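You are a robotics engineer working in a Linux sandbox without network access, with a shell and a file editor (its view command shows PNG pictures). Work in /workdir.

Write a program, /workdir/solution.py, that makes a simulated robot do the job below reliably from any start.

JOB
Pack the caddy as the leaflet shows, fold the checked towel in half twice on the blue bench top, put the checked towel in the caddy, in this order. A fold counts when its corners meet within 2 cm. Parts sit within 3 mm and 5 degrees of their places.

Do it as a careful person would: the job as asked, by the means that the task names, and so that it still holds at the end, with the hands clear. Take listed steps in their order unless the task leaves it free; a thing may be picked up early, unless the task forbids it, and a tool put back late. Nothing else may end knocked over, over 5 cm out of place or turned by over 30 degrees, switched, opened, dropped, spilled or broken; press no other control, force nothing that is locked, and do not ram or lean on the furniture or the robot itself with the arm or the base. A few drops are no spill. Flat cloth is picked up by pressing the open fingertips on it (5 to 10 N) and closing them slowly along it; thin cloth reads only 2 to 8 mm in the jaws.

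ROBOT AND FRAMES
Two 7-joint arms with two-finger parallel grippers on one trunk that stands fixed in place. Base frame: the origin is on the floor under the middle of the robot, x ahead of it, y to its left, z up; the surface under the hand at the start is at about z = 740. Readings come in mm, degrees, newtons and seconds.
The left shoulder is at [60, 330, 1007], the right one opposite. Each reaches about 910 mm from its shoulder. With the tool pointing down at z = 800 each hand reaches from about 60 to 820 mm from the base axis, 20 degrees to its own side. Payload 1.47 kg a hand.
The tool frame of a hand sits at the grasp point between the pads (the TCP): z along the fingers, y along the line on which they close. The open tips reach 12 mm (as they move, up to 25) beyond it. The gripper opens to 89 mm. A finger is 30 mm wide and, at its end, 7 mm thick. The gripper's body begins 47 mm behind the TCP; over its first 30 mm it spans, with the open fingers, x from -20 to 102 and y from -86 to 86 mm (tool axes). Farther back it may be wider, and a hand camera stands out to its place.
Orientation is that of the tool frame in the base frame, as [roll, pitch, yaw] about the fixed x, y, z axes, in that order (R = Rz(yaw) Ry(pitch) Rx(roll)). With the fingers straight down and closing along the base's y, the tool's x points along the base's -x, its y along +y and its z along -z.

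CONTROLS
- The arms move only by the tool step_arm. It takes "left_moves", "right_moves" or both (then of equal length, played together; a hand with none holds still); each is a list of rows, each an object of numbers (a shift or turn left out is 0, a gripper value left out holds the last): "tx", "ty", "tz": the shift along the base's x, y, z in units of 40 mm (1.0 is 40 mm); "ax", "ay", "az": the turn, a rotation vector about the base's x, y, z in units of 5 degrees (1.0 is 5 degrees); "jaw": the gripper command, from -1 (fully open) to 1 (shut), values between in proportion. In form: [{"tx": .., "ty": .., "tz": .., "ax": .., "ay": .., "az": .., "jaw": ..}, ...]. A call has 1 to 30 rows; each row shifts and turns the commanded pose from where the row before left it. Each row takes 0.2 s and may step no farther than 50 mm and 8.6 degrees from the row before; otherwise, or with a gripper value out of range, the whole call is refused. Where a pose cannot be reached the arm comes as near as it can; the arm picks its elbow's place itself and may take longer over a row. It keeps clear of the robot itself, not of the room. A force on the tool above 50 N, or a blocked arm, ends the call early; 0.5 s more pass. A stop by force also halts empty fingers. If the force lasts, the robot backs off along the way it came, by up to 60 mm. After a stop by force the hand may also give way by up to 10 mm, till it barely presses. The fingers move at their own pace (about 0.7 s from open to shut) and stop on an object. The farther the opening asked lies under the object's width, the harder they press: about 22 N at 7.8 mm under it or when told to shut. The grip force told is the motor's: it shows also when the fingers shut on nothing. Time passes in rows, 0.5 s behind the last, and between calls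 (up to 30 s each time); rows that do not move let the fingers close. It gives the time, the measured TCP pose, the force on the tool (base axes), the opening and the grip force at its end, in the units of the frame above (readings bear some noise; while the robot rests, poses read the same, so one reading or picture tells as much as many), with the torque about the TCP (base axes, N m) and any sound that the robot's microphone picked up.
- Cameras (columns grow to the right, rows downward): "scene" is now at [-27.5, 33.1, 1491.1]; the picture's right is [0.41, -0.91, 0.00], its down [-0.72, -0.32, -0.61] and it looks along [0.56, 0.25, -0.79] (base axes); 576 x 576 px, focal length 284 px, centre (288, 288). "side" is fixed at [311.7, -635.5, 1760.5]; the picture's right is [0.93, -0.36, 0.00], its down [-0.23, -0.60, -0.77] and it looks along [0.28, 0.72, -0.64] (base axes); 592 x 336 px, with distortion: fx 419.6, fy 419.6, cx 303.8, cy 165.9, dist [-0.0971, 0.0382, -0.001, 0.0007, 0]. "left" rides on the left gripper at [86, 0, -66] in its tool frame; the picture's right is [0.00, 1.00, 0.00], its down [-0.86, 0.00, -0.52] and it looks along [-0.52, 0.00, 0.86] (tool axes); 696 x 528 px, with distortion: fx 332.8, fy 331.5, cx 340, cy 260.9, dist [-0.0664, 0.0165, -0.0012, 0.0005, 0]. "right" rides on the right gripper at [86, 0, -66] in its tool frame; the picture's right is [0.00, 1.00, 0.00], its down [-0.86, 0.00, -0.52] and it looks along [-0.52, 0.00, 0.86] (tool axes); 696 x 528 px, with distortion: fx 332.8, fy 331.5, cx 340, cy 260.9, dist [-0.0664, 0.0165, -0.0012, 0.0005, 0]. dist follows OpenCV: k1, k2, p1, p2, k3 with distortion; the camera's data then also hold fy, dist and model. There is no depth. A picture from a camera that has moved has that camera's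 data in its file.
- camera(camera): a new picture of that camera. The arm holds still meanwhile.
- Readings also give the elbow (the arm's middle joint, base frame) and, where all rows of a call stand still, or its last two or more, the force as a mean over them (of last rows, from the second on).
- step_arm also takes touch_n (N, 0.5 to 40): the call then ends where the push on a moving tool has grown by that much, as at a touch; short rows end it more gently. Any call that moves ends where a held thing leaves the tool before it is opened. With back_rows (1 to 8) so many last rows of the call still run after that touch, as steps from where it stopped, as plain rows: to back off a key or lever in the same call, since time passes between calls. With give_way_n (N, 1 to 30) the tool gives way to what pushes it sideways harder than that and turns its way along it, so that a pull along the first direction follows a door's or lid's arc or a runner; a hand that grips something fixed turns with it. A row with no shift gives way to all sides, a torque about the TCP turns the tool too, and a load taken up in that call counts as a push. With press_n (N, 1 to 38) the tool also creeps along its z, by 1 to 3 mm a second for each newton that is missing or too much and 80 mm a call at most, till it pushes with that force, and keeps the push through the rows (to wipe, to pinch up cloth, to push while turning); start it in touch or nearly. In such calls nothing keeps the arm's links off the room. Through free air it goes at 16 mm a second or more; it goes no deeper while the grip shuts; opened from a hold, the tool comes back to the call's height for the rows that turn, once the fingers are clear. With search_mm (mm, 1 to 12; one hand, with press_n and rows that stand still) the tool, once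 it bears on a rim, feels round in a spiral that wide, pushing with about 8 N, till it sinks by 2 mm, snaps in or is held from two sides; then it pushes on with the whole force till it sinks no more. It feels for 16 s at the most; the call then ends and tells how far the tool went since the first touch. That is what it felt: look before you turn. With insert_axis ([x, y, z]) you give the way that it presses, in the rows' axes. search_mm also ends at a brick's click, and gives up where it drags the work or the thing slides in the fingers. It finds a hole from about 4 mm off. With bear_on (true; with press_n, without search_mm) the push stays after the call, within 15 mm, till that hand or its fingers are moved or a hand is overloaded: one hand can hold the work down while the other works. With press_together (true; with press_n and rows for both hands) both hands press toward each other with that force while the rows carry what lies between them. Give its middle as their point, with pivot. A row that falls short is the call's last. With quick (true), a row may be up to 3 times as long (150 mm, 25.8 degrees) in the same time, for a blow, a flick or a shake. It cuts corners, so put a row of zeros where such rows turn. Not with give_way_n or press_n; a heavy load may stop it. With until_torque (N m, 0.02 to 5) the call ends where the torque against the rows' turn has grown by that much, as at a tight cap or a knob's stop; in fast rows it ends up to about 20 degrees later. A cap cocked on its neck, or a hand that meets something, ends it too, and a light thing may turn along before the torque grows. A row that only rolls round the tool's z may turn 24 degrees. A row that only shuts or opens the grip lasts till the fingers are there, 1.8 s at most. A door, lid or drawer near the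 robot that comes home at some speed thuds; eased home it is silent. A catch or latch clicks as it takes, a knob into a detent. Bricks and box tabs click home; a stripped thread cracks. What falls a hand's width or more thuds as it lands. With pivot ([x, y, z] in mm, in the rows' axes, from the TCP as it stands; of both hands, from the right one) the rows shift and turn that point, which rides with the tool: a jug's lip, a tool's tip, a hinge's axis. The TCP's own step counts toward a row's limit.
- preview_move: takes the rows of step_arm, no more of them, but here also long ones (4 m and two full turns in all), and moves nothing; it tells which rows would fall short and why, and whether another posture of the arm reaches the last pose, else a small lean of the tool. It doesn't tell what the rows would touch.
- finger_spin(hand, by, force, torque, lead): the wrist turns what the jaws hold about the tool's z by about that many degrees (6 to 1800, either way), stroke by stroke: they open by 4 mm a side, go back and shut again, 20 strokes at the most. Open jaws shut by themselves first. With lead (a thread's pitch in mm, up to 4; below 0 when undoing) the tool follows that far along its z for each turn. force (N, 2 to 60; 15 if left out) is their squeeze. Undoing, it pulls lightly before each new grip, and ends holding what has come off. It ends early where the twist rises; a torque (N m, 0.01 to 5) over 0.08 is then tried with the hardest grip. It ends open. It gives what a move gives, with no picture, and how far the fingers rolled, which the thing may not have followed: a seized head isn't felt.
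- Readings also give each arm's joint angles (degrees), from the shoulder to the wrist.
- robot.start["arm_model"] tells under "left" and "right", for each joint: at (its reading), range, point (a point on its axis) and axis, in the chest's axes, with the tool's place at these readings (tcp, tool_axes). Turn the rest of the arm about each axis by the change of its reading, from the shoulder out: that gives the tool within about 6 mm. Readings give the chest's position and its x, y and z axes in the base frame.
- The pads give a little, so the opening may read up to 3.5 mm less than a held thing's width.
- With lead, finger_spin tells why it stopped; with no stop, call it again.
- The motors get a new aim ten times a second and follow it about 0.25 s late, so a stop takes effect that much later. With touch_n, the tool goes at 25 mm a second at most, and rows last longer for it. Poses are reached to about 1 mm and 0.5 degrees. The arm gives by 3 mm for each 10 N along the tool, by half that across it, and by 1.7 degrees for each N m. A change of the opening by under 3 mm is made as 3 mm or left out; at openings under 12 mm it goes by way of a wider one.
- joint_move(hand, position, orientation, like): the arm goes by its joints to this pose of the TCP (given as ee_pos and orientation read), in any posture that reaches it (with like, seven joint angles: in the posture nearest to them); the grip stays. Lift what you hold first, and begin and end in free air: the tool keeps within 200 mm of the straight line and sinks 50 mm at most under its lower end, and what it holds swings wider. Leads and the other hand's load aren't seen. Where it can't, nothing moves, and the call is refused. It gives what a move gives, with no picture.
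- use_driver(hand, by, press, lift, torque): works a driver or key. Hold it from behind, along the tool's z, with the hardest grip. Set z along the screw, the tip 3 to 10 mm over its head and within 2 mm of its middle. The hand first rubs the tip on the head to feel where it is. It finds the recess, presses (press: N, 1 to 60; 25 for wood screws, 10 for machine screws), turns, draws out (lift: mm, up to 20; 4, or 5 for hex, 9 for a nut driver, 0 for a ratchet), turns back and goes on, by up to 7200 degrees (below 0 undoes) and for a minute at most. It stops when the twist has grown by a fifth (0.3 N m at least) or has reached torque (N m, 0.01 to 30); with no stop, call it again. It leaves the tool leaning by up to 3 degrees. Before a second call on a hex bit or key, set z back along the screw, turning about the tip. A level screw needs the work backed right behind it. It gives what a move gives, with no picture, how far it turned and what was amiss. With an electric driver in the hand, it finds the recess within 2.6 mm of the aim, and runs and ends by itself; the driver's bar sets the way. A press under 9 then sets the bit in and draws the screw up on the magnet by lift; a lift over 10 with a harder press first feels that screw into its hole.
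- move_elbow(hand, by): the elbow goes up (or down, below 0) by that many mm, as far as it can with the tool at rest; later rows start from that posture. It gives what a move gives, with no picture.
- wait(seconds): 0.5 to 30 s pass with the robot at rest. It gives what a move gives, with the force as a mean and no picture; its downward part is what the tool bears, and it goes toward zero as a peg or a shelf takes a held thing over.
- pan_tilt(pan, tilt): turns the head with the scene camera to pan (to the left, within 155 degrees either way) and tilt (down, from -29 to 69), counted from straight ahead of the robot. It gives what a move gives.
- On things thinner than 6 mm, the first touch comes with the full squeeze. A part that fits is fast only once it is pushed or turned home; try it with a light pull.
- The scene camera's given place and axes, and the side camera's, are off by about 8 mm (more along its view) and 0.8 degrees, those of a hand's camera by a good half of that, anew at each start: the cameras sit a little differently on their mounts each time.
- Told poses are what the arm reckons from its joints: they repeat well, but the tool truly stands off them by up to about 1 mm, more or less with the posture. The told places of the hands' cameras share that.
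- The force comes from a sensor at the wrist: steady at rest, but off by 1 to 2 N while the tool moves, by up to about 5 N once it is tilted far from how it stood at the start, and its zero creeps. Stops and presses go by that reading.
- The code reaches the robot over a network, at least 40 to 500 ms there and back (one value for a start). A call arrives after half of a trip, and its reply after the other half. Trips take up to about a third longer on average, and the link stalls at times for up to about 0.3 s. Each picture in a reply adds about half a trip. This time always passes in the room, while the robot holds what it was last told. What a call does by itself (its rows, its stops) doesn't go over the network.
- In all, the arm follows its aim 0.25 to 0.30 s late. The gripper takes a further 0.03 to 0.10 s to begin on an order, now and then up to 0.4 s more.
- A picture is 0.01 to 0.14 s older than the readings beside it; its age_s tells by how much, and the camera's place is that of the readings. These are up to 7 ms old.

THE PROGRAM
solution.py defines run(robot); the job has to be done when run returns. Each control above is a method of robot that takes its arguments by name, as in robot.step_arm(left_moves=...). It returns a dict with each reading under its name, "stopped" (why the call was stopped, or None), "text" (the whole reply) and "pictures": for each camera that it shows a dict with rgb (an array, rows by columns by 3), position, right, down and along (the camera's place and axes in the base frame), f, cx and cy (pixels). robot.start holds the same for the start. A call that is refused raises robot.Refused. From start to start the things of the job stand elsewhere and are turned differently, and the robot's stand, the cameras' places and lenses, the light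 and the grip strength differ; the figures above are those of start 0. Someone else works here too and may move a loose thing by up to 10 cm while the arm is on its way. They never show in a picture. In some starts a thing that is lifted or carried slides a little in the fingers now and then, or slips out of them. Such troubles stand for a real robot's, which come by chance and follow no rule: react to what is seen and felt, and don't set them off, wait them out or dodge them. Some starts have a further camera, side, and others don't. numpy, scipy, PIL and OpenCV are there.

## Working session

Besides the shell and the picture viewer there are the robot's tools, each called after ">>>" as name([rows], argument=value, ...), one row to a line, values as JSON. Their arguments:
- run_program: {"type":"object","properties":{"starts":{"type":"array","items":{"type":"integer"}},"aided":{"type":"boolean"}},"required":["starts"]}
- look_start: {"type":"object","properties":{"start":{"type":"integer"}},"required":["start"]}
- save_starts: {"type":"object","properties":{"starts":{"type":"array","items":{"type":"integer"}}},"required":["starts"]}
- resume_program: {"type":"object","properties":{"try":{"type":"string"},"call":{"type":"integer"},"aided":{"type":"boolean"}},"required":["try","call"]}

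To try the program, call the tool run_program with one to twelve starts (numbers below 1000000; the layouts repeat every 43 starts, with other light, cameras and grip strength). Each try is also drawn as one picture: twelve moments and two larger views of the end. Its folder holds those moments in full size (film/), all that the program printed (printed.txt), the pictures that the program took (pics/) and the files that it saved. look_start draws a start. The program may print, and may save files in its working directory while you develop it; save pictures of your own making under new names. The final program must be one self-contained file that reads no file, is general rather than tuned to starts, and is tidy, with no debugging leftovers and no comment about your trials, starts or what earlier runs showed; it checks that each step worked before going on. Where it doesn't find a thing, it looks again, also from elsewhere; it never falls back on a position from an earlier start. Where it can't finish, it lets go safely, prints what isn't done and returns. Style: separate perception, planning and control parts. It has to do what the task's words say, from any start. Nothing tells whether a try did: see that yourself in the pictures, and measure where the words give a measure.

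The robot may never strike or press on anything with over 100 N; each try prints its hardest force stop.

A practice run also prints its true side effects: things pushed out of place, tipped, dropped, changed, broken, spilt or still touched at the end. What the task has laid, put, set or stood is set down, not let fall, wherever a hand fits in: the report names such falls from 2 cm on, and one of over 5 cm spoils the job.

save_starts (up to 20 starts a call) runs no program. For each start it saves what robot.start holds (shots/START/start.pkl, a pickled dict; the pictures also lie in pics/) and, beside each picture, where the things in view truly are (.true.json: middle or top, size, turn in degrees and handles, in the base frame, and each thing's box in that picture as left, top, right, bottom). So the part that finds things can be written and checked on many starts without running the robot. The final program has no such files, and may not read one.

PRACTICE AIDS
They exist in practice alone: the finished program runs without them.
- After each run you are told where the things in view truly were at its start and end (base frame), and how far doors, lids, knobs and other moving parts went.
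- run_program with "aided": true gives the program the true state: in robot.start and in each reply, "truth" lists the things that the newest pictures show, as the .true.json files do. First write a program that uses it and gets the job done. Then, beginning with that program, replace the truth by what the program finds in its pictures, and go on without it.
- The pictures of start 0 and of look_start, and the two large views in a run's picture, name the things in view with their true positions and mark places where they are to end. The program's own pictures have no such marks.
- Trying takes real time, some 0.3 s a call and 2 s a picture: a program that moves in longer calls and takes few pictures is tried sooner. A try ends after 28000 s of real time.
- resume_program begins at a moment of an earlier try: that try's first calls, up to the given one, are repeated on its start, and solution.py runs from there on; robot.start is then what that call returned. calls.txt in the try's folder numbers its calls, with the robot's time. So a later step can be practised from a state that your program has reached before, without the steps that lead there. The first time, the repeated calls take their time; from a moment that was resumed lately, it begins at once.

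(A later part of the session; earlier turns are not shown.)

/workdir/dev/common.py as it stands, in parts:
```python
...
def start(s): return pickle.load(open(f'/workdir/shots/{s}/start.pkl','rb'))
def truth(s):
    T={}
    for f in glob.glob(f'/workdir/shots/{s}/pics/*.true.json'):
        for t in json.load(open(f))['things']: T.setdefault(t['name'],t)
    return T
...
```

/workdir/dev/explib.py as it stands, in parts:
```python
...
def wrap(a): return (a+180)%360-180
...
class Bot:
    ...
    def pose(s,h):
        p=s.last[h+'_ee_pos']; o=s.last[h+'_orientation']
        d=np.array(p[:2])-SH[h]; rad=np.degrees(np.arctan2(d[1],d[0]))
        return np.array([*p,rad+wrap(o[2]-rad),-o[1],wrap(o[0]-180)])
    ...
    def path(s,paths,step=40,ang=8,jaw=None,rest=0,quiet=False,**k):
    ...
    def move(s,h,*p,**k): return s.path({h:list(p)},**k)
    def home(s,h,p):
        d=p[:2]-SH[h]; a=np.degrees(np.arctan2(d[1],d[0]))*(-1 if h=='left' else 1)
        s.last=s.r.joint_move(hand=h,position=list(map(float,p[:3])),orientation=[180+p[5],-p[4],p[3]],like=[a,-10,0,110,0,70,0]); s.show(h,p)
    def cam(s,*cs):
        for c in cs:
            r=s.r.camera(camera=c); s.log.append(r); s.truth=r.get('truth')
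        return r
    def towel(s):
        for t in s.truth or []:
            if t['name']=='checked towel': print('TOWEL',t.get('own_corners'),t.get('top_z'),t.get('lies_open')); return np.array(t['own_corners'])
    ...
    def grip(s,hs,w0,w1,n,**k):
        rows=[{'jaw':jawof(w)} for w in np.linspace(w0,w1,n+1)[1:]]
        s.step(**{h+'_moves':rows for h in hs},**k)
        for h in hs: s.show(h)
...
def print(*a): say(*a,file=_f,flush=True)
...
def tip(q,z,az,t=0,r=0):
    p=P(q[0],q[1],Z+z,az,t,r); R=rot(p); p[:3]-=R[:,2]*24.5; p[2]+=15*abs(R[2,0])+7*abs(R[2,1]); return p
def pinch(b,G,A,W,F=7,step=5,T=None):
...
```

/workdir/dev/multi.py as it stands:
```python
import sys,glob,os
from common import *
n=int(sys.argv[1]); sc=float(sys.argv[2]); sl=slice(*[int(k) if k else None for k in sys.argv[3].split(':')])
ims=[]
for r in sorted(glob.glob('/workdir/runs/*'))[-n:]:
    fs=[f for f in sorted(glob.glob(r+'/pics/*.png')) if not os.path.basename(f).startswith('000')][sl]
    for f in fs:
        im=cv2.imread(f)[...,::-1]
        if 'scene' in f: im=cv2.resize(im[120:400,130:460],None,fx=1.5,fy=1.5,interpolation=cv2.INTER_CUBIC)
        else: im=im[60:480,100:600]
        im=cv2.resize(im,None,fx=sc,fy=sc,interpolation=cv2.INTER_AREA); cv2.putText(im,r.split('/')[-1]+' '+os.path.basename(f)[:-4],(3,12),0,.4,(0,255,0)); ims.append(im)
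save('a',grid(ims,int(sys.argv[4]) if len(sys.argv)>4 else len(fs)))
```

View /workdir/view/a.png

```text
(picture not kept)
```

```bash
cd /workdir/dev; python -c "
from common import *
N=['oil bottle','tape roll','round capacitor','pocket torch','grease tin','solder tube','copper wire reel','fuse tube']
for s in range(43):
    T=truth(s)
    if 'checked towel' not in T: print(s,'no towel'); continue
    t=T['checked towel']; b=T['blue bench top']['top']; c=T.get('wooden caddy',{})
    P=np.array([T[n]['centre'][:2] for n in N if n in T])
    cen=np.array(t['centre'][:2])
    print(s,'bench near',b[0]-405,'right',b[1]-540,'towel',cen,'caddy',c.get('centre',[0,0])[:2],c.get('yaw'),'n',len(P),'min d',np.round(np.sort(np.linalg.norm(P-cen,axis=1))[:3]))
"
```

```text
0 bench near 280.0 right -95.0 towel [461. 245.] caddy [438.0, 597.0] -180.0 n 8 min d [241. 247. 251.]
1 bench near 180.0 right -95.0 towel [349. 271.] caddy [390.0, 712.0] -152.0 n 8 min d [188. 247. 267.]
2 bench near 230.0 right -145.0 towel [385. 205.] caddy [444.0, 643.0] -17.0 n 8 min d [205. 252. 256.]
3 bench near 180.0 right -195.0 towel [361. 145.] caddy [382.0, 620.0] 80.0 n 8 min d [169. 256. 259.]
4 bench near 230.0 right -45.0 towel [404. 313.] caddy [476.0, 703.0] -179.0 n 8 min d [220. 224. 260.]
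5 bench near 180.0 right -45.0 towel [329. 306.] caddy [405.0, 749.0] 14.0 n 8 min d [241. 282. 318.]
6 bench near 180.0 right -95.0 towel [361. 245.] caddy [363.0, 689.0] 19.0 n 8 min d [224. 240. 251.]
7 bench near 180.0 right -95.0 towel [364. 260.] caddy [384.0, 682.0] 72.0 n 8 min d [229. 257. 269.]
8 bench near 280.0 right -145.0 towel [446. 152.] caddy [517.0, 629.0] -90.0 n 8 min d [190. 243. 250.]
9 bench near 180.0 right -195.0 towel [345. 118.] caddy [385.0, 573.0] -76.0 n 8 min d [211. 213. 243.]
10 bench near 230.0 right -145.0 towel [402. 189.] caddy [483.0, 602.0] 179.0 n 8 min d [214. 235. 254.]
11 bench near 180.0 right -145.0 towel [323. 149.] caddy [392.0, 657.0] -154.0 n 8 min d [221. 261. 263.]
12 bench near 180.0 right -145.0 towel [361. 195.] caddy [389.0, 554.0] 81.0 n 8 min d [225. 245. 274.]
13 bench near 180.0 right -195.0 towel [345. 137.] caddy [397.0, 570.0] -17.0 n 8 min d [281. 282. 288.]
14 bench near 230.0 right -145.0 towel [400. 236.] caddy [439.0, 640.0] -108.0 n 8 min d [187. 234. 267.]
15 bench near 180.0 right -195.0 towel [337. 157.] caddy [379.0, 586.0] -138.0 n 8 min d [193. 212. 306.]
16 bench near 180.0 right -95.0 towel [354. 218.] caddy [383.0, 689.0] -109.0 n 8 min d [214. 261. 272.]
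17 bench near 180.0 right -195.0 towel [332. 116.] caddy [370.0, 560.0] 16.0 n 8 min d [204. 286. 287.]
18 bench near 180.0 right -45.0 towel [336. 270.] caddy [343.0, 681.0] 8.0 n 8 min d [219. 288. 296.]
19 bench near 280.0 right -145.0 towel [432. 210.] caddy [492.0, 613.0] -112.0 n 8 min d [246. 253. 262.]
20 bench near 230.0 right -145.0 towel [397. 225.] caddy [445.0, 662.0] 101.0 n 8 min d [204. 234. 258.]
21 bench near 230.0 right -145.0 towel [411. 195.] caddy [435.0, 689.0] -105.0 n 8 min d [198. 202. 255.]
22 bench near 230.0 right -145.0 towel [385. 173.] caddy [430.0, 691.0] -21.0 n 8 min d [263. 265. 292.]
23 bench near 180.0 right -95.0 towel [359. 264.] caddy [376.0, 649.0] -94.0 n 8 min d [217. 228. 230.]
24 bench near 180.0 right -195.0 towel [361. 145.] caddy [387.0, 586.0] -106.0 n 8 min d [197. 199. 227.]
25 bench near 180.0 right -45.0 towel [347. 250.] caddy [339.0, 761.0] -7.0 n 8 min d [239. 255. 269.]
26 bench near 230.0 right -145.0 towel [411. 195.] caddy [456.0, 590.0] -98.0 n 8 min d [210. 217. 252.]
27 bench near 230.0 right -145.0 towel [390. 164.] caddy [424.0, 685.0] -11.0 n 8 min d [205. 243. 270.]
28 bench near 230.0 right -45.0 towel [384. 288.] caddy [450.0, 768.0] 16.0 n 8 min d [230. 286. 309.]
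29 bench near 230.0 right -145.0 towel [391. 200.] caddy [432.0, 685.0] 80.0 n 8 min d [212. 227. 239.]
30 bench near 180.0 right -45.0 towel [338. 266.] caddy [424.0, 663.0] 2.0 n 8 min d [208. 264. 296.]
31 bench near 230.0 right -145.0 towel [403. 225.] caddy [477.0, 626.0] -169.0 n 8 min d [200. 255. 255.]
32 bench near 180.0 right -95.0 towel [342. 250.] caddy [380.0, 702.0] -22.0 n 8 min d [268. 330. 332.]
33 bench near 280.0 right -145.0 towel [454. 149.] caddy [496.0, 670.0] 76.0 n 8 min d [213. 217. 273.]
34 bench near 180.0 right -145.0 towel [352. 174.] caddy [418.0, 619.0] -90.0 n 8 min d [195. 244. 256.]
35 bench near 180.0 right -95.0 towel [327. 222.] caddy [393.0, 738.0] 98.0 n 8 min d [223. 232. 250.]
36 bench near 180.0 right -145.0 towel [369. 166.] caddy [394.0, 704.0] -104.0 n 8 min d [169. 206. 247.]
37 bench near 180.0 right -145.0 towel [361. 195.] caddy [405.0, 585.0] -174.0 n 8 min d [188. 207. 227.]
38 bench near 180.0 right -95.0 towel [329. 211.] caddy [381.0, 634.0] -131.0 n 8 min d [187. 220. 229.]
39 bench near 180.0 right -195.0 towel [338. 132.] caddy [355.0, 568.0] -10.0 n 8 min d [202. 244. 274.]
40 bench near 180.0 right -195.0 towel [331. 139.] caddy [416.0, 641.0] -15.0 n 8 min d [215. 258. 282.]
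41 bench near 180.0 right -145.0 towel [361. 195.] caddy [336.0, 610.0] -174.0 n 8 min d [196. 208. 253.]
42 bench near 180.0 right -95.0 towel [326. 203.] caddy [391.0, 688.0] -82.0 n 8 min d [265. 281. 302.]
```

```bash
cd /workdir; cat > dev/exp_t2.py <<'EOF'
def unit(a): a=np.radians(a); return np.array([np.cos(a),np.sin(a)])
def spread(c): return round(max(np.linalg.norm(a-b) for a in c for b in c))
def run(robot):
    b=Bot(robot)
    rng=np.random.default_rng(int(robot.start['pictures']['scene']['f']*10)+SEED)
    ch=lambda *a:a[rng.integers(len(a))]
    phi=60; ins=ch(15,22); T=ch(-8,-15); W2=ch(50,60,72); F2=7
    cp,cd,cw,cf=ch((25,0),(89,0),(89,90),(45,0))+ch((60,7),(80,9))
    c=b.towel()[:,:2]
    b.home('left',P(400,380,1100,0)); b.home('right',P(350,-30,1100,0))
    u=c[1]-c[0]+c[2]-c[3]; az=np.degrees(np.arctan2(u[1],u[0])); u=unit(az); v=unit(az+90)
    G={'left':(c[3]+c[2])/2-v*25,'right':(c[0]+c[1])/2+v*25}; A={'left':az-90,'right':az+90}
    w=pinch(b,G,A,55,7)
    b.path({h:[tip(G[h],160,A[h])] for h in G},step=15)
    m=(G['left']+G['right'])/2; half=np.linalg.norm(G['left']-G['right'])/2; S={'left':1,'right':-1}
    m2=np.array([m[0]+45,m[1]-15]); a2=-phi
    def two(m,a,half,z,T=0,flip=1): return {h:tip(m+S[h]*half*unit(a+90),z,a-S[h]*90*flip,T) for h in S}
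    def go(L,**k): return b.path({h:[p[h] for p in L] for h in S},**k)
    m3=m2-unit(a2)*-30
    go([two(m+(m3-m)*t,az+(a2-az)*t,half,160) for t in np.linspace(0,1,16)[1:]],step=15,rest=3)
    go([two(m2+unit(a2)*d,a2,half,z) for d,z in [(55,135),(35,105),(-55,20),(-95,8)]],step=15)
    b.grip(G,0,30,2)
    go([two(m2+unit(a2)*d,a2,half,z) for d,z in [(-145,10),(-145,150)]],step=15,quiet=True)
    b.path({'left':[P(*(m2+[-20,100]),Z+220,0,20)],'right':[P(*(m2+[-20,-250]),Z+200,0,0)]},jaw=89,quiet=True)
    b.cam('left'); c=b.towel(); say('phi',phi,'w',w,'gaps',c[0]-c[1],c[3]-c[2]); c=c[:,:2]
    v=c[3]+c[2]-c[1]-c[0]; a=np.degrees(np.arctan2(v[1],v[0]))
    m=c.mean(0)+unit(a+90)*68; half=68-ins
    go([two(m,a,half+100,180,T,-1)],quiet=True)
    p=two(m,a,half,0,T,-1); G={h:m+S[h]*half*unit(a+90) for h in S}; A={h:p[h][3] for h in S}
    w=pinch(b,G,A,W2,F2,T={h:T for h in S})
    go([two(m,a,half,180,T,-1)],step=15)
    b.cam('scene'); b.towel()
    go([two(m+unit(a)*d,a,half,z,T,-1) for d,z in [(70,175),(50,140),(-70,25),(-120,10)]],step=15)
    b.grip(G,0,30,2)
    go([two(m+unit(a)*d,a,half,z,T,-1) for d,z in [(-170,13),(-170,120)]],step=15,quiet=True)
    go([two(m,a,half+150,200,0,-1)],quiet=True,jaw=89)
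    b.path({'left':[P(*(m-[20,0]),Z+180,0,20)],'right':[P(300,-300,1100,0,0)]},quiet=True)
    b.cam('left'); c=b.towel(); say('ins,T,W',ins,T,W2,'w',w,'spread',spread(c),(c-c[1]).tolist())
    c=c[:,:2]; g=c.mean(0)-unit(a)*(175-cp)+unit(a+90)*68
    G={'left':g}; A={'left':a+90-cd if cd else a+90}
    A={'left':wrap(a+90-cd+90)%180-90}
    w=pinch(b,G,A,cw,cf)
    b.move('left',tip(g,200,A['left']),step=15)
    b.cam('scene'); c=b.towel(); s1=spread(c); z1=c[:,2].tolist()
    if cp<80:
        b.move('left',*[tip(g+unit(a)*d,z,A['left']) for d,z in [(165-cp,190-cp),(150-cp,160-cp),(45,25),(0,12)]],step=15)
        b.grip(G,0,30,2)
        b.move('left',*[tip(g+unit(a)*d,z,A['left']) for d,z in [(-40,15),(-40,120)]],step=15,quiet=True)
    else:
        b.move('left',tip(g,12,A['left']),step=15)
        b.grip(G,0,cw,4)
        b.move('left',tip(g,120,A['left']),step=15)
    b.move('left',P(*(m-[20,0]),Z+180,0,20),jaw=89,quiet=True)
    b.cam('left'); c=b.towel(); say('carry',cp,cd,cw,cf,'w',w,'air',s1,z1,'spread',spread(c),(c-c[1]).tolist())
SEED=0
EOF
cat dev/explib.py dev/exp_t2.py > solution.py
```

```text
(no output)
```

>>> run_program(starts=[13,56,99,142], aided=true)

```text
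start 13: the program ran to its end; ended at 118 s after 37 calls; force stops 0; side effects: none; picture: runs/010_start13/film.png
truly, at the start (base frame, mm): wooden caddy middle [397.0, 570.0, 861.0], turned -17.0 degrees; oil bottle middle [741.0, 86.0, 890.0], turned -108.0 degrees; tape roll middle [629.0, 191.0, 844.0], turned 128.0 degrees; round capacitor middle [439.0, -142.0, 869.0], turned -176.0 degrees; pocket torch middle [711.0, 307.0, 890.0], turned -53.0 degrees; grease tin middle [575.0, 301.0, 858.0], turned -25.0 degrees; solder tube middle [598.0, 15.0, 872.0], turned 13.0 degrees; copper wire reel middle [619.0, -168.0, 860.0], turned 75.0 degrees; fuse tube middle [569.0, -44.0, 862.0], turned 72.0 degrees; checked towel middle [345.0, 137.0, 836.0], its own corners [[236.0, -62.0, 836.0], [511.0, -14.0, 836.0], [446.0, 334.0, 836.0], [180.0, 290.0, 836.0]], 100% lying open; blue bench top top [585.0, 345.0, 835.0], turned -90.0 degrees; caddy top [380.0, 515.0, 843.0], turned -17.0 degrees; caddy leaflet middle [713.0, 626.0, 968.0], turned -88.0 degrees; run capacitor middle [480.0, -328.0, 749.0], turned -82.0 degrees
truly, at the end (base frame, mm): wooden caddy middle [397.0, 570.0, 861.0], turned -17.0 degrees; oil bottle middle [741.0, 86.0, 890.0], turned -108.0 degrees; tape roll middle [629.0, 191.0, 844.0], turned 128.0 degrees; round capacitor middle [439.0, -142.0, 869.0], turned -176.0 degrees; pocket torch middle [711.0, 307.0, 890.0], turned -53.0 degrees; grease tin middle [575.0, 301.0, 858.0], turned -25.0 degrees; solder tube middle [598.0, 15.0, 872.0], turned 13.0 degrees; copper wire reel middle [619.0, -168.0, 860.0], turned 75.0 degrees; fuse tube middle [569.0, -44.0, 862.0], turned 72.0 degrees; checked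 towel middle [262.0, 85.0, 844.0], its own corners [[364.0, 54.0, 836.0], [325.0, 40.0, 836.0], [359.0, 40.0, 836.0], [363.0, 59.0, 837.0]], 25% lying open; caddy top [380.0, 515.0, 843.0], turned -17.0 degrees; run capacitor middle [480.0, -328.0, 749.0], turned -82.0 degrees; speed switch middle [560.0, -333.0, 750.0], turned -96.0 degrees
phi 60 w [2.4, 2.4] gaps [-2.  2. -1.] [ 0.  2. -1.]
ins,T,W 22 -8 50 w [6.4, 5.2] spread 39 [[31.0, 24.0, 0.0], [0.0, 0.0, 0.0], [22.0, 0.0, 0.0], [27.0, 21.0, 1.0]]
carry 25 0 80 9 w [4.4] air 30 [898.0, 918.0, 924.0, 900.0] spread 42 [[39.0, 14.0, 0.0], [0.0, 0.0, 0.0], [34.0, 0.0, 0.0], [38.0, 19.0, 1.0]]

start 56: the program ran to its end; ended at 117 s after 37 calls; force stops 0; side effects: none; picture: runs/010_start56/film.png
truly, at the start (base frame, mm): wooden caddy middle [397.0, 570.0, 861.0], turned -17.0 degrees; oil bottle middle [741.0, 86.0, 890.0], turned -108.0 degrees; tape roll middle [629.0, 191.0, 844.0], turned 128.0 degrees; round capacitor middle [439.0, -142.0, 869.0], turned -176.0 degrees; pocket torch middle [711.0, 307.0, 890.0], turned -53.0 degrees; grease tin middle [575.0, 301.0, 858.0], turned -25.0 degrees; solder tube middle [598.0, 15.0, 872.0], turned 13.0 degrees; copper wire reel middle [619.0, -168.0, 860.0], turned 75.0 degrees; fuse tube middle [569.0, -44.0, 862.0], turned 72.0 degrees; checked towel middle [345.0, 137.0, 836.0], its own corners [[236.0, -62.0, 836.0], [511.0, -14.0, 836.0], [446.0, 334.0, 836.0], [180.0, 290.0, 836.0]], 100% lying open; blue bench top top [585.0, 345.0, 835.0], turned -90.0 degrees; caddy top [380.0, 515.0, 843.0], turned -17.0 degrees; caddy leaflet middle [713.0, 626.0, 968.0], turned -88.0 degrees
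truly, at the end (base frame, mm): wooden caddy middle [397.0, 570.0, 861.0], turned -17.0 degrees; oil bottle middle [741.0, 86.0, 890.0], turned -108.0 degrees; tape roll middle [629.0, 191.0, 844.0], turned 128.0 degrees; round capacitor middle [439.0, -142.0, 869.0], turned -176.0 degrees; pocket torch middle [711.0, 307.0, 890.0], turned -53.0 degrees; grease tin middle [575.0, 301.0, 858.0], turned -25.0 degrees; solder tube middle [598.0, 15.0, 872.0], turned 13.0 degrees; copper wire reel middle [619.0, -168.0, 860.0], turned 75.0 degrees; fuse tube middle [569.0, -44.0, 862.0], turned 72.0 degrees; checked towel middle [280.0, 106.0, 842.0], its own corners [[386.0, 111.0, 837.0], [376.0, 113.0, 836.0], [383.0, 83.0, 838.0], [389.0, 111.0, 838.0]], 27% lying open; caddy top [380.0, 515.0, 843.0], turned -17.0 degrees; run capacitor middle [480.0, -328.0, 749.0], turned -82.0 degrees; speed switch middle [560.0, -333.0, 750.0], turned -96.0 degrees
phi 60 w [6.5, 2.4] gaps [-2.  1. -1.] [ 0.  2. -1.]
ins,T,W 22 -15 50 w [7.6, 8.1] spread 19 [[10.0, 14.0, 0.0], [0.0, 0.0, 0.0], [9.0, -5.0, 4.0], [13.0, 9.0, 1.0]]
carry 25 0 80 9 w [8.4] air 42 [882.0, 882.0, 909.0, 888.0] spread 31 [[10.0, -2.0, 1.0], [0.0, 0.0, 0.0], [7.0, -30.0, 2.0], [13.0, -2.0, 2.0]]

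start 99: the program ran to its end; ended at 126 s after 37 calls; force stops 0; side effects: none; picture: runs/010_start99/film.png
truly, at the start (base frame, mm): wooden caddy middle [397.0, 570.0, 861.0], turned -17.0 degrees; oil bottle middle [741.0, 87.0, 890.0], turned -108.0 degrees; tape roll middle [628.0, 191.0, 844.0], turned 128.0 degrees; round capacitor middle [439.0, -142.0, 869.0], turned -176.0 degrees; pocket torch middle [710.0, 307.0, 890.0], turned -53.0 degrees; grease tin middle [575.0, 301.0, 858.0], turned -25.0 degrees; solder tube middle [598.0, 15.0, 872.0], turned 14.0 degrees; copper wire reel middle [619.0, -168.0, 860.0], turned 75.0 degrees; fuse tube middle [569.0, -43.0, 862.0], turned 72.0 degrees; checked towel middle [345.0, 137.0, 836.0], its own corners [[237.0, -62.0, 836.0], [511.0, -14.0, 836.0], [446.0, 334.0, 836.0], [180.0, 290.0, 836.0]], 100% lying open; blue bench top top [585.0, 345.0, 835.0], turned -90.0 degrees; caddy top [380.0, 515.0, 843.0], turned -17.0 degrees; caddy leaflet middle [712.0, 626.0, 968.0], turned -88.0 degrees
truly, at the end (base frame, mm): wooden caddy middle [397.0, 570.0, 861.0], turned -17.0 degrees; oil bottle middle [741.0, 87.0, 890.0], turned -108.0 degrees; tape roll middle [628.0, 191.0, 844.0], turned 128.0 degrees; round capacitor middle [439.0, -142.0, 869.0], turned -176.0 degrees; pocket torch middle [710.0, 307.0, 890.0], turned -53.0 degrees; grease tin middle [575.0, 301.0, 858.0], turned -25.0 degrees; solder tube middle [598.0, 15.0, 872.0], turned 14.0 degrees; copper wire reel middle [619.0, -168.0, 860.0], turned 75.0 degrees; fuse tube middle [569.0, -43.0, 862.0], turned 72.0 degrees; checked towel middle [259.0, 97.0, 844.0], its own corners [[368.0, 87.0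, 836.0], [333.0, 65.0, 836.0], [357.0, 67.0, 839.0], [368.0, 89.0, 837.0]], 25% lying open; caddy top [380.0, 515.0, 843.0], turned -17.0 degrees; run capacitor middle [481.0, -328.0, 749.0], turned -82.0 degrees; speed switch middle [560.0, -333.0, 750.0], turned -96.0 degrees
phi 60 w [6.3, 2.4] gaps [-2.  0. -1.] [ 0.  1. -2.]
ins,T,W 22 -8 72 w [6.6, 4.9] spread 28 [[-14.0, 0.0, 2.0], [0.0, 0.0, 0.0], [10.0, -1.0, 1.0], [13.0, 7.0, 0.0]]
carry 45 0 80 9 w [5.2] air 51 [911.0, 897.0, 929.0, 910.0] spread 42 [[35.0, 22.0, 0.0], [0.0, 0.0, 0.0], [24.0, 2.0, 3.0], [35.0, 24.0, 1.0]]

start 142: the program ran to its end; ended at 122 s after 37 calls; force stops 0; side effects: none; picture: runs/010_start142/film.png
truly, at the start (base frame, mm): wooden caddy middle [397.0, 570.0, 861.0], turned -17.0 degrees; oil bottle middle [741.0, 86.0, 890.0], turned -108.0 degrees; tape roll middle [629.0, 191.0, 844.0], turned 128.0 degrees; round capacitor middle [439.0, -142.0, 869.0], turned -176.0 degrees; pocket torch middle [711.0, 307.0, 890.0], turned -53.0 degrees; grease tin middle [575.0, 301.0, 858.0], turned -25.0 degrees; solder tube middle [598.0, 15.0, 872.0], turned 13.0 degrees; copper wire reel middle [619.0, -168.0, 860.0], turned 75.0 degrees; fuse tube middle [569.0, -44.0, 862.0], turned 72.0 degrees; checked towel middle [345.0, 137.0, 836.0], its own corners [[236.0, -62.0, 836.0], [511.0, -14.0, 836.0], [446.0, 334.0, 836.0], [180.0, 290.0, 836.0]], 100% lying open; blue bench top top [585.0, 345.0, 835.0], turned -90.0 degrees; caddy top [380.0, 515.0, 843.0], turned -17.0 degrees; open fan base middle [540.0, -540.0, 775.0], turned -90.0 degrees; run capacitor middle [480.0, -328.0, 749.0], turned -82.0 degrees; speed switch middle [560.0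, -333.0, 750.0], turned -96.0 degrees; terminal block middle [640.0, -325.0, 749.0], turned -78.0 degrees
truly, at the end (base frame, mm): wooden caddy middle [397.0, 570.0, 861.0], turned -17.0 degrees; oil bottle middle [741.0, 86.0, 890.0], turned -108.0 degrees; tape roll middle [629.0, 191.0, 844.0], turned 128.0 degrees; round capacitor middle [439.0, -142.0, 869.0], turned -176.0 degrees; pocket torch middle [711.0, 307.0, 890.0], turned -53.0 degrees; grease tin middle [575.0, 301.0, 858.0], turned -25.0 degrees; solder tube middle [598.0, 15.0, 872.0], turned 13.0 degrees; copper wire reel middle [619.0, -168.0, 860.0], turned 75.0 degrees; fuse tube middle [569.0, -44.0, 862.0], turned 72.0 degrees; checked towel middle [295.0, 147.0, 843.0], its own corners [[318.0, 203.0, 836.0], [314.0, 155.0, 836.0], [390.0, 97.0, 836.0], [365.0, 162.0, 836.0]], 29% lying open; caddy top [380.0, 515.0, 843.0], turned -17.0 degrees; run capacitor middle [480.0, -328.0, 749.0], turned -82.0 degrees; speed switch middle [560.0, -333.0, 750.0], turned -96.0 degrees
phi 60 w [5.2, 2.4] gaps [-3.  2. -1.] [ 0.  1. -2.]
ins,T,W 22 -15 50 w [4.1, 6.4] spread 80 [[10.0, 79.0, 0.0], [0.0, 0.0, 0.0], [25.0, 0.0, 0.0], [25.0, 19.0, 0.0]]
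carry 25 0 60 7 w [10.4] air 115 [855.0, 850.0, 899.0, 866.0] spread 128 [[4.0, 48.0, 0.0], [0.0, 0.0, 0.0], [76.0, -58.0, 0.0], [51.0, 7.0, 0.0]]
```

```bash
cd /workdir/dev; python multi.py 4 0.62 0:5; cat ../runs/010_start13/log.txt | cut -c1-220
```

```text
TOWEL [[236.0, -62.0, 836.0], [511.0, -14.0, 836.0], [446.0, 334.0, 836.0], [180.0, 290.0, 836.0]] 845.0 1.0
left t 3.8 [399.8, 379.9, 1100.2, -0.3, -0.1, 0.1] err [-0.2, -0.1, 0.2, -0.3, -0.1, 0.1] q [-8, -26, 0, 120, 0, 86, -8] F [-0.3, 0.1, 0.3] w 88.8 0.1
right t 8.4 [350.3, -29.9, 1099.8, -0.1, 0.2, -0.2] err [0.3, 0.1, -0.2, -0.1, 0.2, -0.2] q [14, -13, 28, 107, 6, 84, 41] F [0.1, -0.1, -0.2] w 88.8 0.1
STOP stopped in row 8 (left hand): the force on the tool changed by as much as was asked; the commanded pose now lies on the row's line, as far along as the tool got
STOP stopped in row 9 (right hand): the force on the tool changed by as much as was asked; the commanded pose now lies on the row's line, as far along as the tool got
left t 22.3 [319.2, 287.3, 861.0, -80.3, -0.0, 0.1]  q [15, -34, -6, 166, -5, 48, -67] F [-0.3, -0.2, 6.2] w 2.4 28.2
right t 22.3 [370.6, -12.5, 861.0, 100.0, -0.1, -0.4]  q [23, 4, 22, 132, -2, 44, -52] F [0.7, -0.1, 6.7] w 2.4 28.4
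left t 25.3 [315.0, 287.9, 1015.8, -80.3, -0.0, -0.1] err [-2.2, 0.5, -3.7, 0.0, -0.0, -0.1] q [16, -45, -5, 146, -3, 79, -67] F [0.0, -0.5, -0.3] w 2.4 28.1
right t 25.3 [367.7, -15.1, 1015.5, 99.5, -0.2, 0.3] err [-1.6, -1.7, -4.0, -0.2, -0.2, 0.3] q [23, -7, 22, 116, 3, 71, -56] F [0.1, 0.2, -0.6] w 2.4 27.5
left t 33.5 [536.2, 171.9, 1019.3, -149.8, -0.0, -0.1] err [0.8, -0.4, -0.2, 0.2, -0.0, -0.1] q [30, 5, -12, 103, 1, 73, -132] F [0.1, 0.1, 0.2] w 2.4 27.8
right t 33.5 [271.6, 19.8, 1019.1, 30.1, 0.2, 0.3] err [0.5, 0.1, -0.4, 0.1, 0.2, 0.3] q [19, -17, 36, 122, 10, 72, 20] F [0.1, 0.0, -0.3] w 2.4 28.1
left t 37.9 [472.5, 281.1, 868.6, -150.2, -0.1, 0.2] err [-0.4, 0.5, 1.1, -0.2, -0.1, 0.2] q [23, -2, -16, 137, -1, 45, -143] F [0.3, -0.1, 0.4] w 2.4 28.1
right t 37.9 [208.9, 128.1, 867.7, 29.8, -0.1, -0.3] err [0.3, 0.1, 0.2, -0.2, -0.1, -0.3] q [28, 14, 46, 122, -13, 49, 52] F [0.0, 0.1, -0.5] w 2.4 27.5
left t 39.5 [472.5, 280.9, 868.4, -150.2, -0.1, 0.1]  q [23, -2, -16, 137, -1, 45, -143] F [0.0, 0.0, 0.4] w 29.6 0.1
right t 39.5 [208.7, 128.1, 867.9, 29.8, -0.0, -0.3]  q [28, 14, 46, 122, -13, 49, 52] F [0.1, 0.2, -0.5] w 30.4 0.2
TOWEL [[244.0, 11.0, 836.0], [246.0, 9.0, 837.0], [554.0, 188.0, 837.0], [554.0, 190.0, 836.0]] 848.0 0.52
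STOP stopped in row 8 (left hand): the force on the tool changed by as much as was asked; the commanded pose now lies on the row's line, as far along as the tool got
STOP stopped in row 8 (right hand): the force on the tool changed by as much as was asked; the commanded pose now lies on the row's line, as far along as the tool got
left t 68.9 [342.3, 199.4, 863.3, 119.9, -8.3, 0.2]  q [-39, -52, 61, 158, 59, 64, 98] F [-0.5, -2.2, 8.2] w 6.4 4.6
right t 68.9 [390.0, 118.1, 863.9, -59.8, -8.3, 0.4]  q [22, 24, 32, 109, -6, 47, 116] F [-1.2, 1.4, 7.4] w 5.2 18.5
left t 72.1 [340.4, 201.9, 1037.8, 120.4, -7.7, -0.2] err [-0.2, 0.8, -3.5, 0.3, 0.3, -0.2] q [-40, -57, 39, 138, 39, 90, 106] F [1.7, -3.6, -0.3] w 4.0 28.4
right t 72.1 [388.0, 114.7, 1036.7, -59.8, -8.1, -0.6] err [-2.2, -0.9, -4.6, 0.1, -0.1, -0.6] q [22, 15, 33, 91, 0, 74, 114] F [-1.8, 3.4, -0.7] w 4.0 28.1
TOWEL [[399.0, 100.0, 848.0], [386.0, 86.0, 859.0], [411.0, 93.0, 857.0], [403.0, 103.0, 846.0]] 1028.0 0.05
left t 78.1 [236.6, 140.9, 871.4, 120.0, -8.0, -0.1] err [-0.2, -0.0, 0.1, -0.1, 0.0, -0.1] q [-11, -75, 57, 166, 62, 79, 119] F [2.6, -3.1, 0.6] w 4.4 27.9
right t 78.1 [287.6, 55.7, 871.3, -60.0, -7.8, 0.0] err [1.3, 0.3, -0.0, -0.1, 0.2, 0.0] q [22, 2, 35, 134, 9, 42, 110] F [-1.6, 3.4, -0.1] w 4.0 28.1
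left t 79.7 [236.1, 142.1, 870.6, 120.0, -8.0, -0.1]  q [-11, -75, 57, 167, 62, 79, 119] F [0.1, 0.3, 0.5] w 30.4 0.0
right t 79.7 [287.5, 53.9, 870.5, -60.1, -7.8, 0.0]  q [22, 1, 35, 134, 9, 42, 110] F [0.1, 0.2, -0.6] w 30.0 0.1
TOWEL [[417.0, 98.0, 836.0], [386.0, 74.0, 836.0], [408.0, 74.0, 836.0], [413.0, 95.0, 837.0]] 863.0 0.28
STOP stopped in row 10 (left hand): the force on the tool changed by as much as was asked; the commanded pose now lies on the row's line, as far along as the tool got
left t 100.3 [242.6, 67.6, 864.3, -59.9, 0.1, 0.3]  q [40, -21, 15, 156, 7, 45, -10] F [-1.3, 1.2, 8.2] w 4.4 28.3
left t 104.0 [242.3, 70.2, 1054.3, -59.9, -0.0, -0.2] err [0.2, 1.3, -5.2, 0.0, -0.0, -0.2] q [40, -32, 11, 132, 6, 80, -12] F [0.0, 0.1, -0.3] w 4.4 27.8
TOWEL [[279.0, 6.0, 898.0], [274.0, 11.0, 918.0], [292.0, -1.0, 924.0], [279.0, 12.0, 900.0]] 1061.0 0.07
left t 110.5 [241.6, 70.1, 871.4, -60.0, -0.0, 0.2] err [-0.5, 1.2, -0.1, -0.1, -0.0, 0.2] q [42, -22, 14, 155, 7, 47, -10] F [0.3, 0.3, 0.8] w 4.4 28.3
left t 112.1 [241.7, 70.3, 871.4, -60.0, -0.0, 0.2]  q [42, -22, 14, 155, 7, 47, -10] F [0.0, 0.3, 0.5] w 30.4 0.1
TOWEL [[364.0, 54.0, 836.0], [325.0, 40.0, 836.0], [359.0, 40.0, 836.0], [363.0, 59.0, 837.0]] 867.0 0.25
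```

View /workdir/view/a.png

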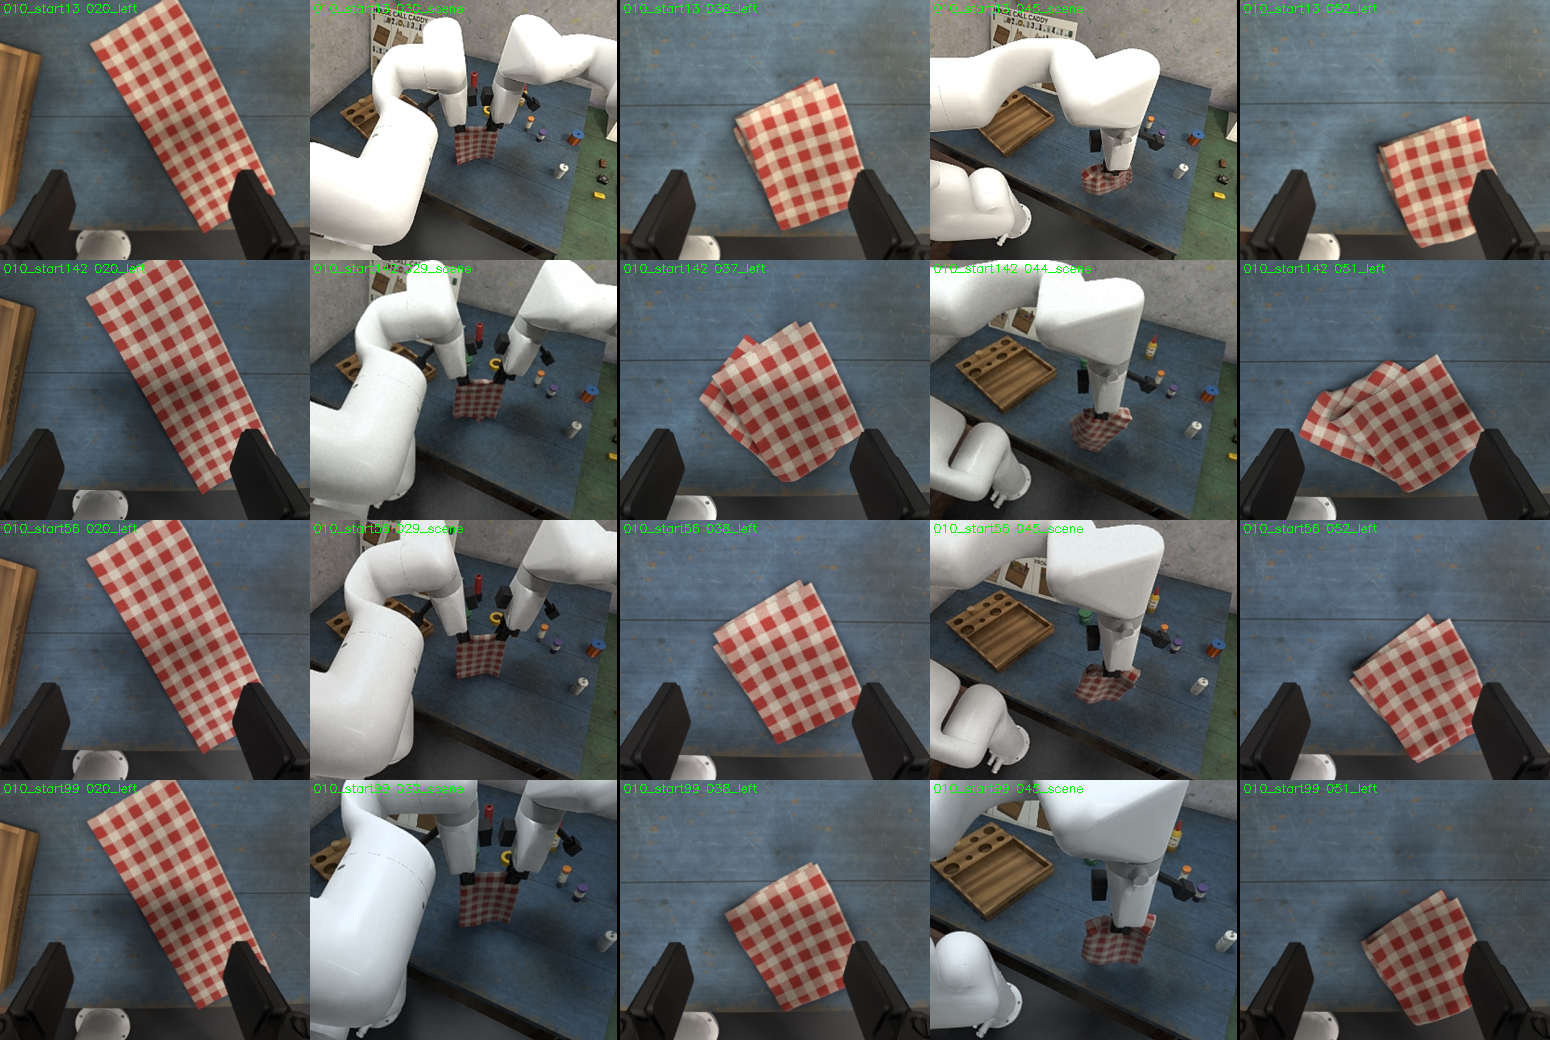

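```bash
cd /workdir; cat > dev/tow.py <<'EOF'
def unit(a): a=np.radians(a); return np.array([np.cos(a),np.sin(a)])
def spread(c): return round(max(np.linalg.norm(a-b) for a in c for b in c))
S={'left':1,'right':-1}
def two(m,a,half,z,T=0,flip=1,r=0): return {h:tip(m+S[h]*half*unit(a+90),z,a-S[h]*90*flip,T,r*S[h]) for h in S}
def go(b,L,**k): return b.path({h:[p[h] for p in L] for h in S},**k)
def chooser(robot):
    rng=np.random.default_rng(int(robot.start['pictures']['scene']['f']*10)+SEED)
    return lambda *a:a[rng.integers(len(a))]
def fold1(b,phi=45,to=(45,-5)):
    c=b.towel()[:,:2]
    b.home('left',P(400,380,1100,0)); b.home('right',P(350,-30,1100,0))
    u=c[1]-c[0]+c[2]-c[3]; az=np.degrees(np.arctan2(u[1],u[0])); u=unit(az); v=unit(az+90)
    G={'left':(c[3]+c[2])/2-v*25,'right':(c[0]+c[1])/2+v*25}; A={'left':az-90,'right':az+90}
    w=pinch(b,G,A,55,7)
    b.path({h:[tip(G[h],160,A[h])] for h in G},step=15)
    m=(G['left']+G['right'])/2; half=np.linalg.norm(G['left']-G['right'])/2
    m2=m+to; a2=-phi
    m3=m2+unit(a2)*60
    go(b,[two(m+(m3-m)*t,az+(a2-az)*t,half,160) for t in np.linspace(0,1,11)[1:]],step=20,rest=3)
    go(b,[two(m2+unit(a2)*d,a2,half,z) for d,z in [(75,135),(55,105),(-35,20),(-75,8)]],step=15)
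    b.grip(G,0,30,2)
    go(b,[two(m2+unit(a2)*d,a2,half,z) for d,z in [(-125,10),(-125,150)]],step=15,quiet=True)
    b.path({'left':[P(*(m2+[-20,100]),Z+220,0,20)],'right':[P(*(m2+[-20,-250]),Z+200,0,0)]},jaw=89,quiet=True)
    b.cam('left'); c=b.towel(); say('w',w,'gaps',c[0]-c[1],c[3]-c[2]); return c[:,:2]
def rel(b,o,a,tag,cam='scene'):
    b.cam(cam); c=b.towel()
    if c is None: say(tag,'unseen'); return
    d=c[:,:2]-o; s=d@unit(a); m=d@unit(a+90)
    say(tag,spread(c),'s',*np.round(s[[1,0,3,2]]).astype(int),'m',*np.round(m[[1,0,3,2]]).astype(int),*(['z',*(c[[1,0,3,2],2]-Z).astype(int)] if c[:,2].max()>Z+6 else []))
    return c
EOF
cat > dev/exp_t3.py <<'EOF'
def run(robot):
    b=Bot(robot); ch=chooser(robot)
    ins=22; T=-8; W2=ch(36,44,56); F2=ch(5,9)
    c=fold1(b)
    v=c[3]+c[2]-c[1]-c[0]; a=np.degrees(np.arctan2(v[1],v[0]))
    m=c.mean(0)+unit(a+90)*68; half=68-ins
    go(b,[two(m,a,half+100,180,T,-1)],quiet=True)
    p=two(m,a,half,0,T,-1); G={h:m+S[h]*half*unit(a+90) for h in S}; A={h:p[h][3] for h in S}
    w=pinch(b,G,A,W2,F2,T={h:T for h in S})
    say('W,F',W2,F2,'w',w); rel(b,m,a,'pinched')
    half+=(np.linalg.norm(b.pose('left')[:2]-b.pose('right')[:2])-np.linalg.norm(p['left'][:2]-p['right'][:2]))/2-.5
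    def tr(L,r=0,**k): go(b,[two(m+unit(a)*d,a,half,z,T,-1,r) for d,z in L],**{'step':15,**k})
    tr([(0,190),(100,190)],rest=4); rel(b,m+unit(a)*100,a,'air')
    V={'drag':[(100,165),(0,120),(-80,50),(-130,10)],
       'circ':[(100,165),(60,152),(20,130),(-20,95),(-55,45),(-75,10)],
       'old':[(70,175),(50,140),(-70,25),(-120,10)],
       'fast':[(100,165),(0,120),(-80,50),(-130,10)]}
    for k in ['drag','circ','old','fast','drag']:
        tr([(100,190)],rest=3,step=20)
        tr(V[k],step=40 if k=='fast' else 15); d=V[k][-1][0]; rel(b,m+unit(a)*d,a,k)
        if k=='drag' and V.get('x'): break
        V['x']=1
        tr([(d+40,100),(d+120,190)],step=20)
    b.grip(G,0,30,2); rel(b,m+unit(a)*d,a,'open')
    tr([(d-50,13),(d-50,120)])
    go(b,[two(m,a,half+150,200,0,-1)],quiet=True,jaw=89)
    b.path({'left':[P(*(m-[20,0]),Z+180,0,20)],'right':[P(300,-300,1100,0,0)]},quiet=True)
    rel(b,m+unit(a)*d,a,'end','left')
SEED=0
EOF
cat dev/explib.py dev/tow.py dev/exp_t3.py > solution.py
```

```text
(no output)
```

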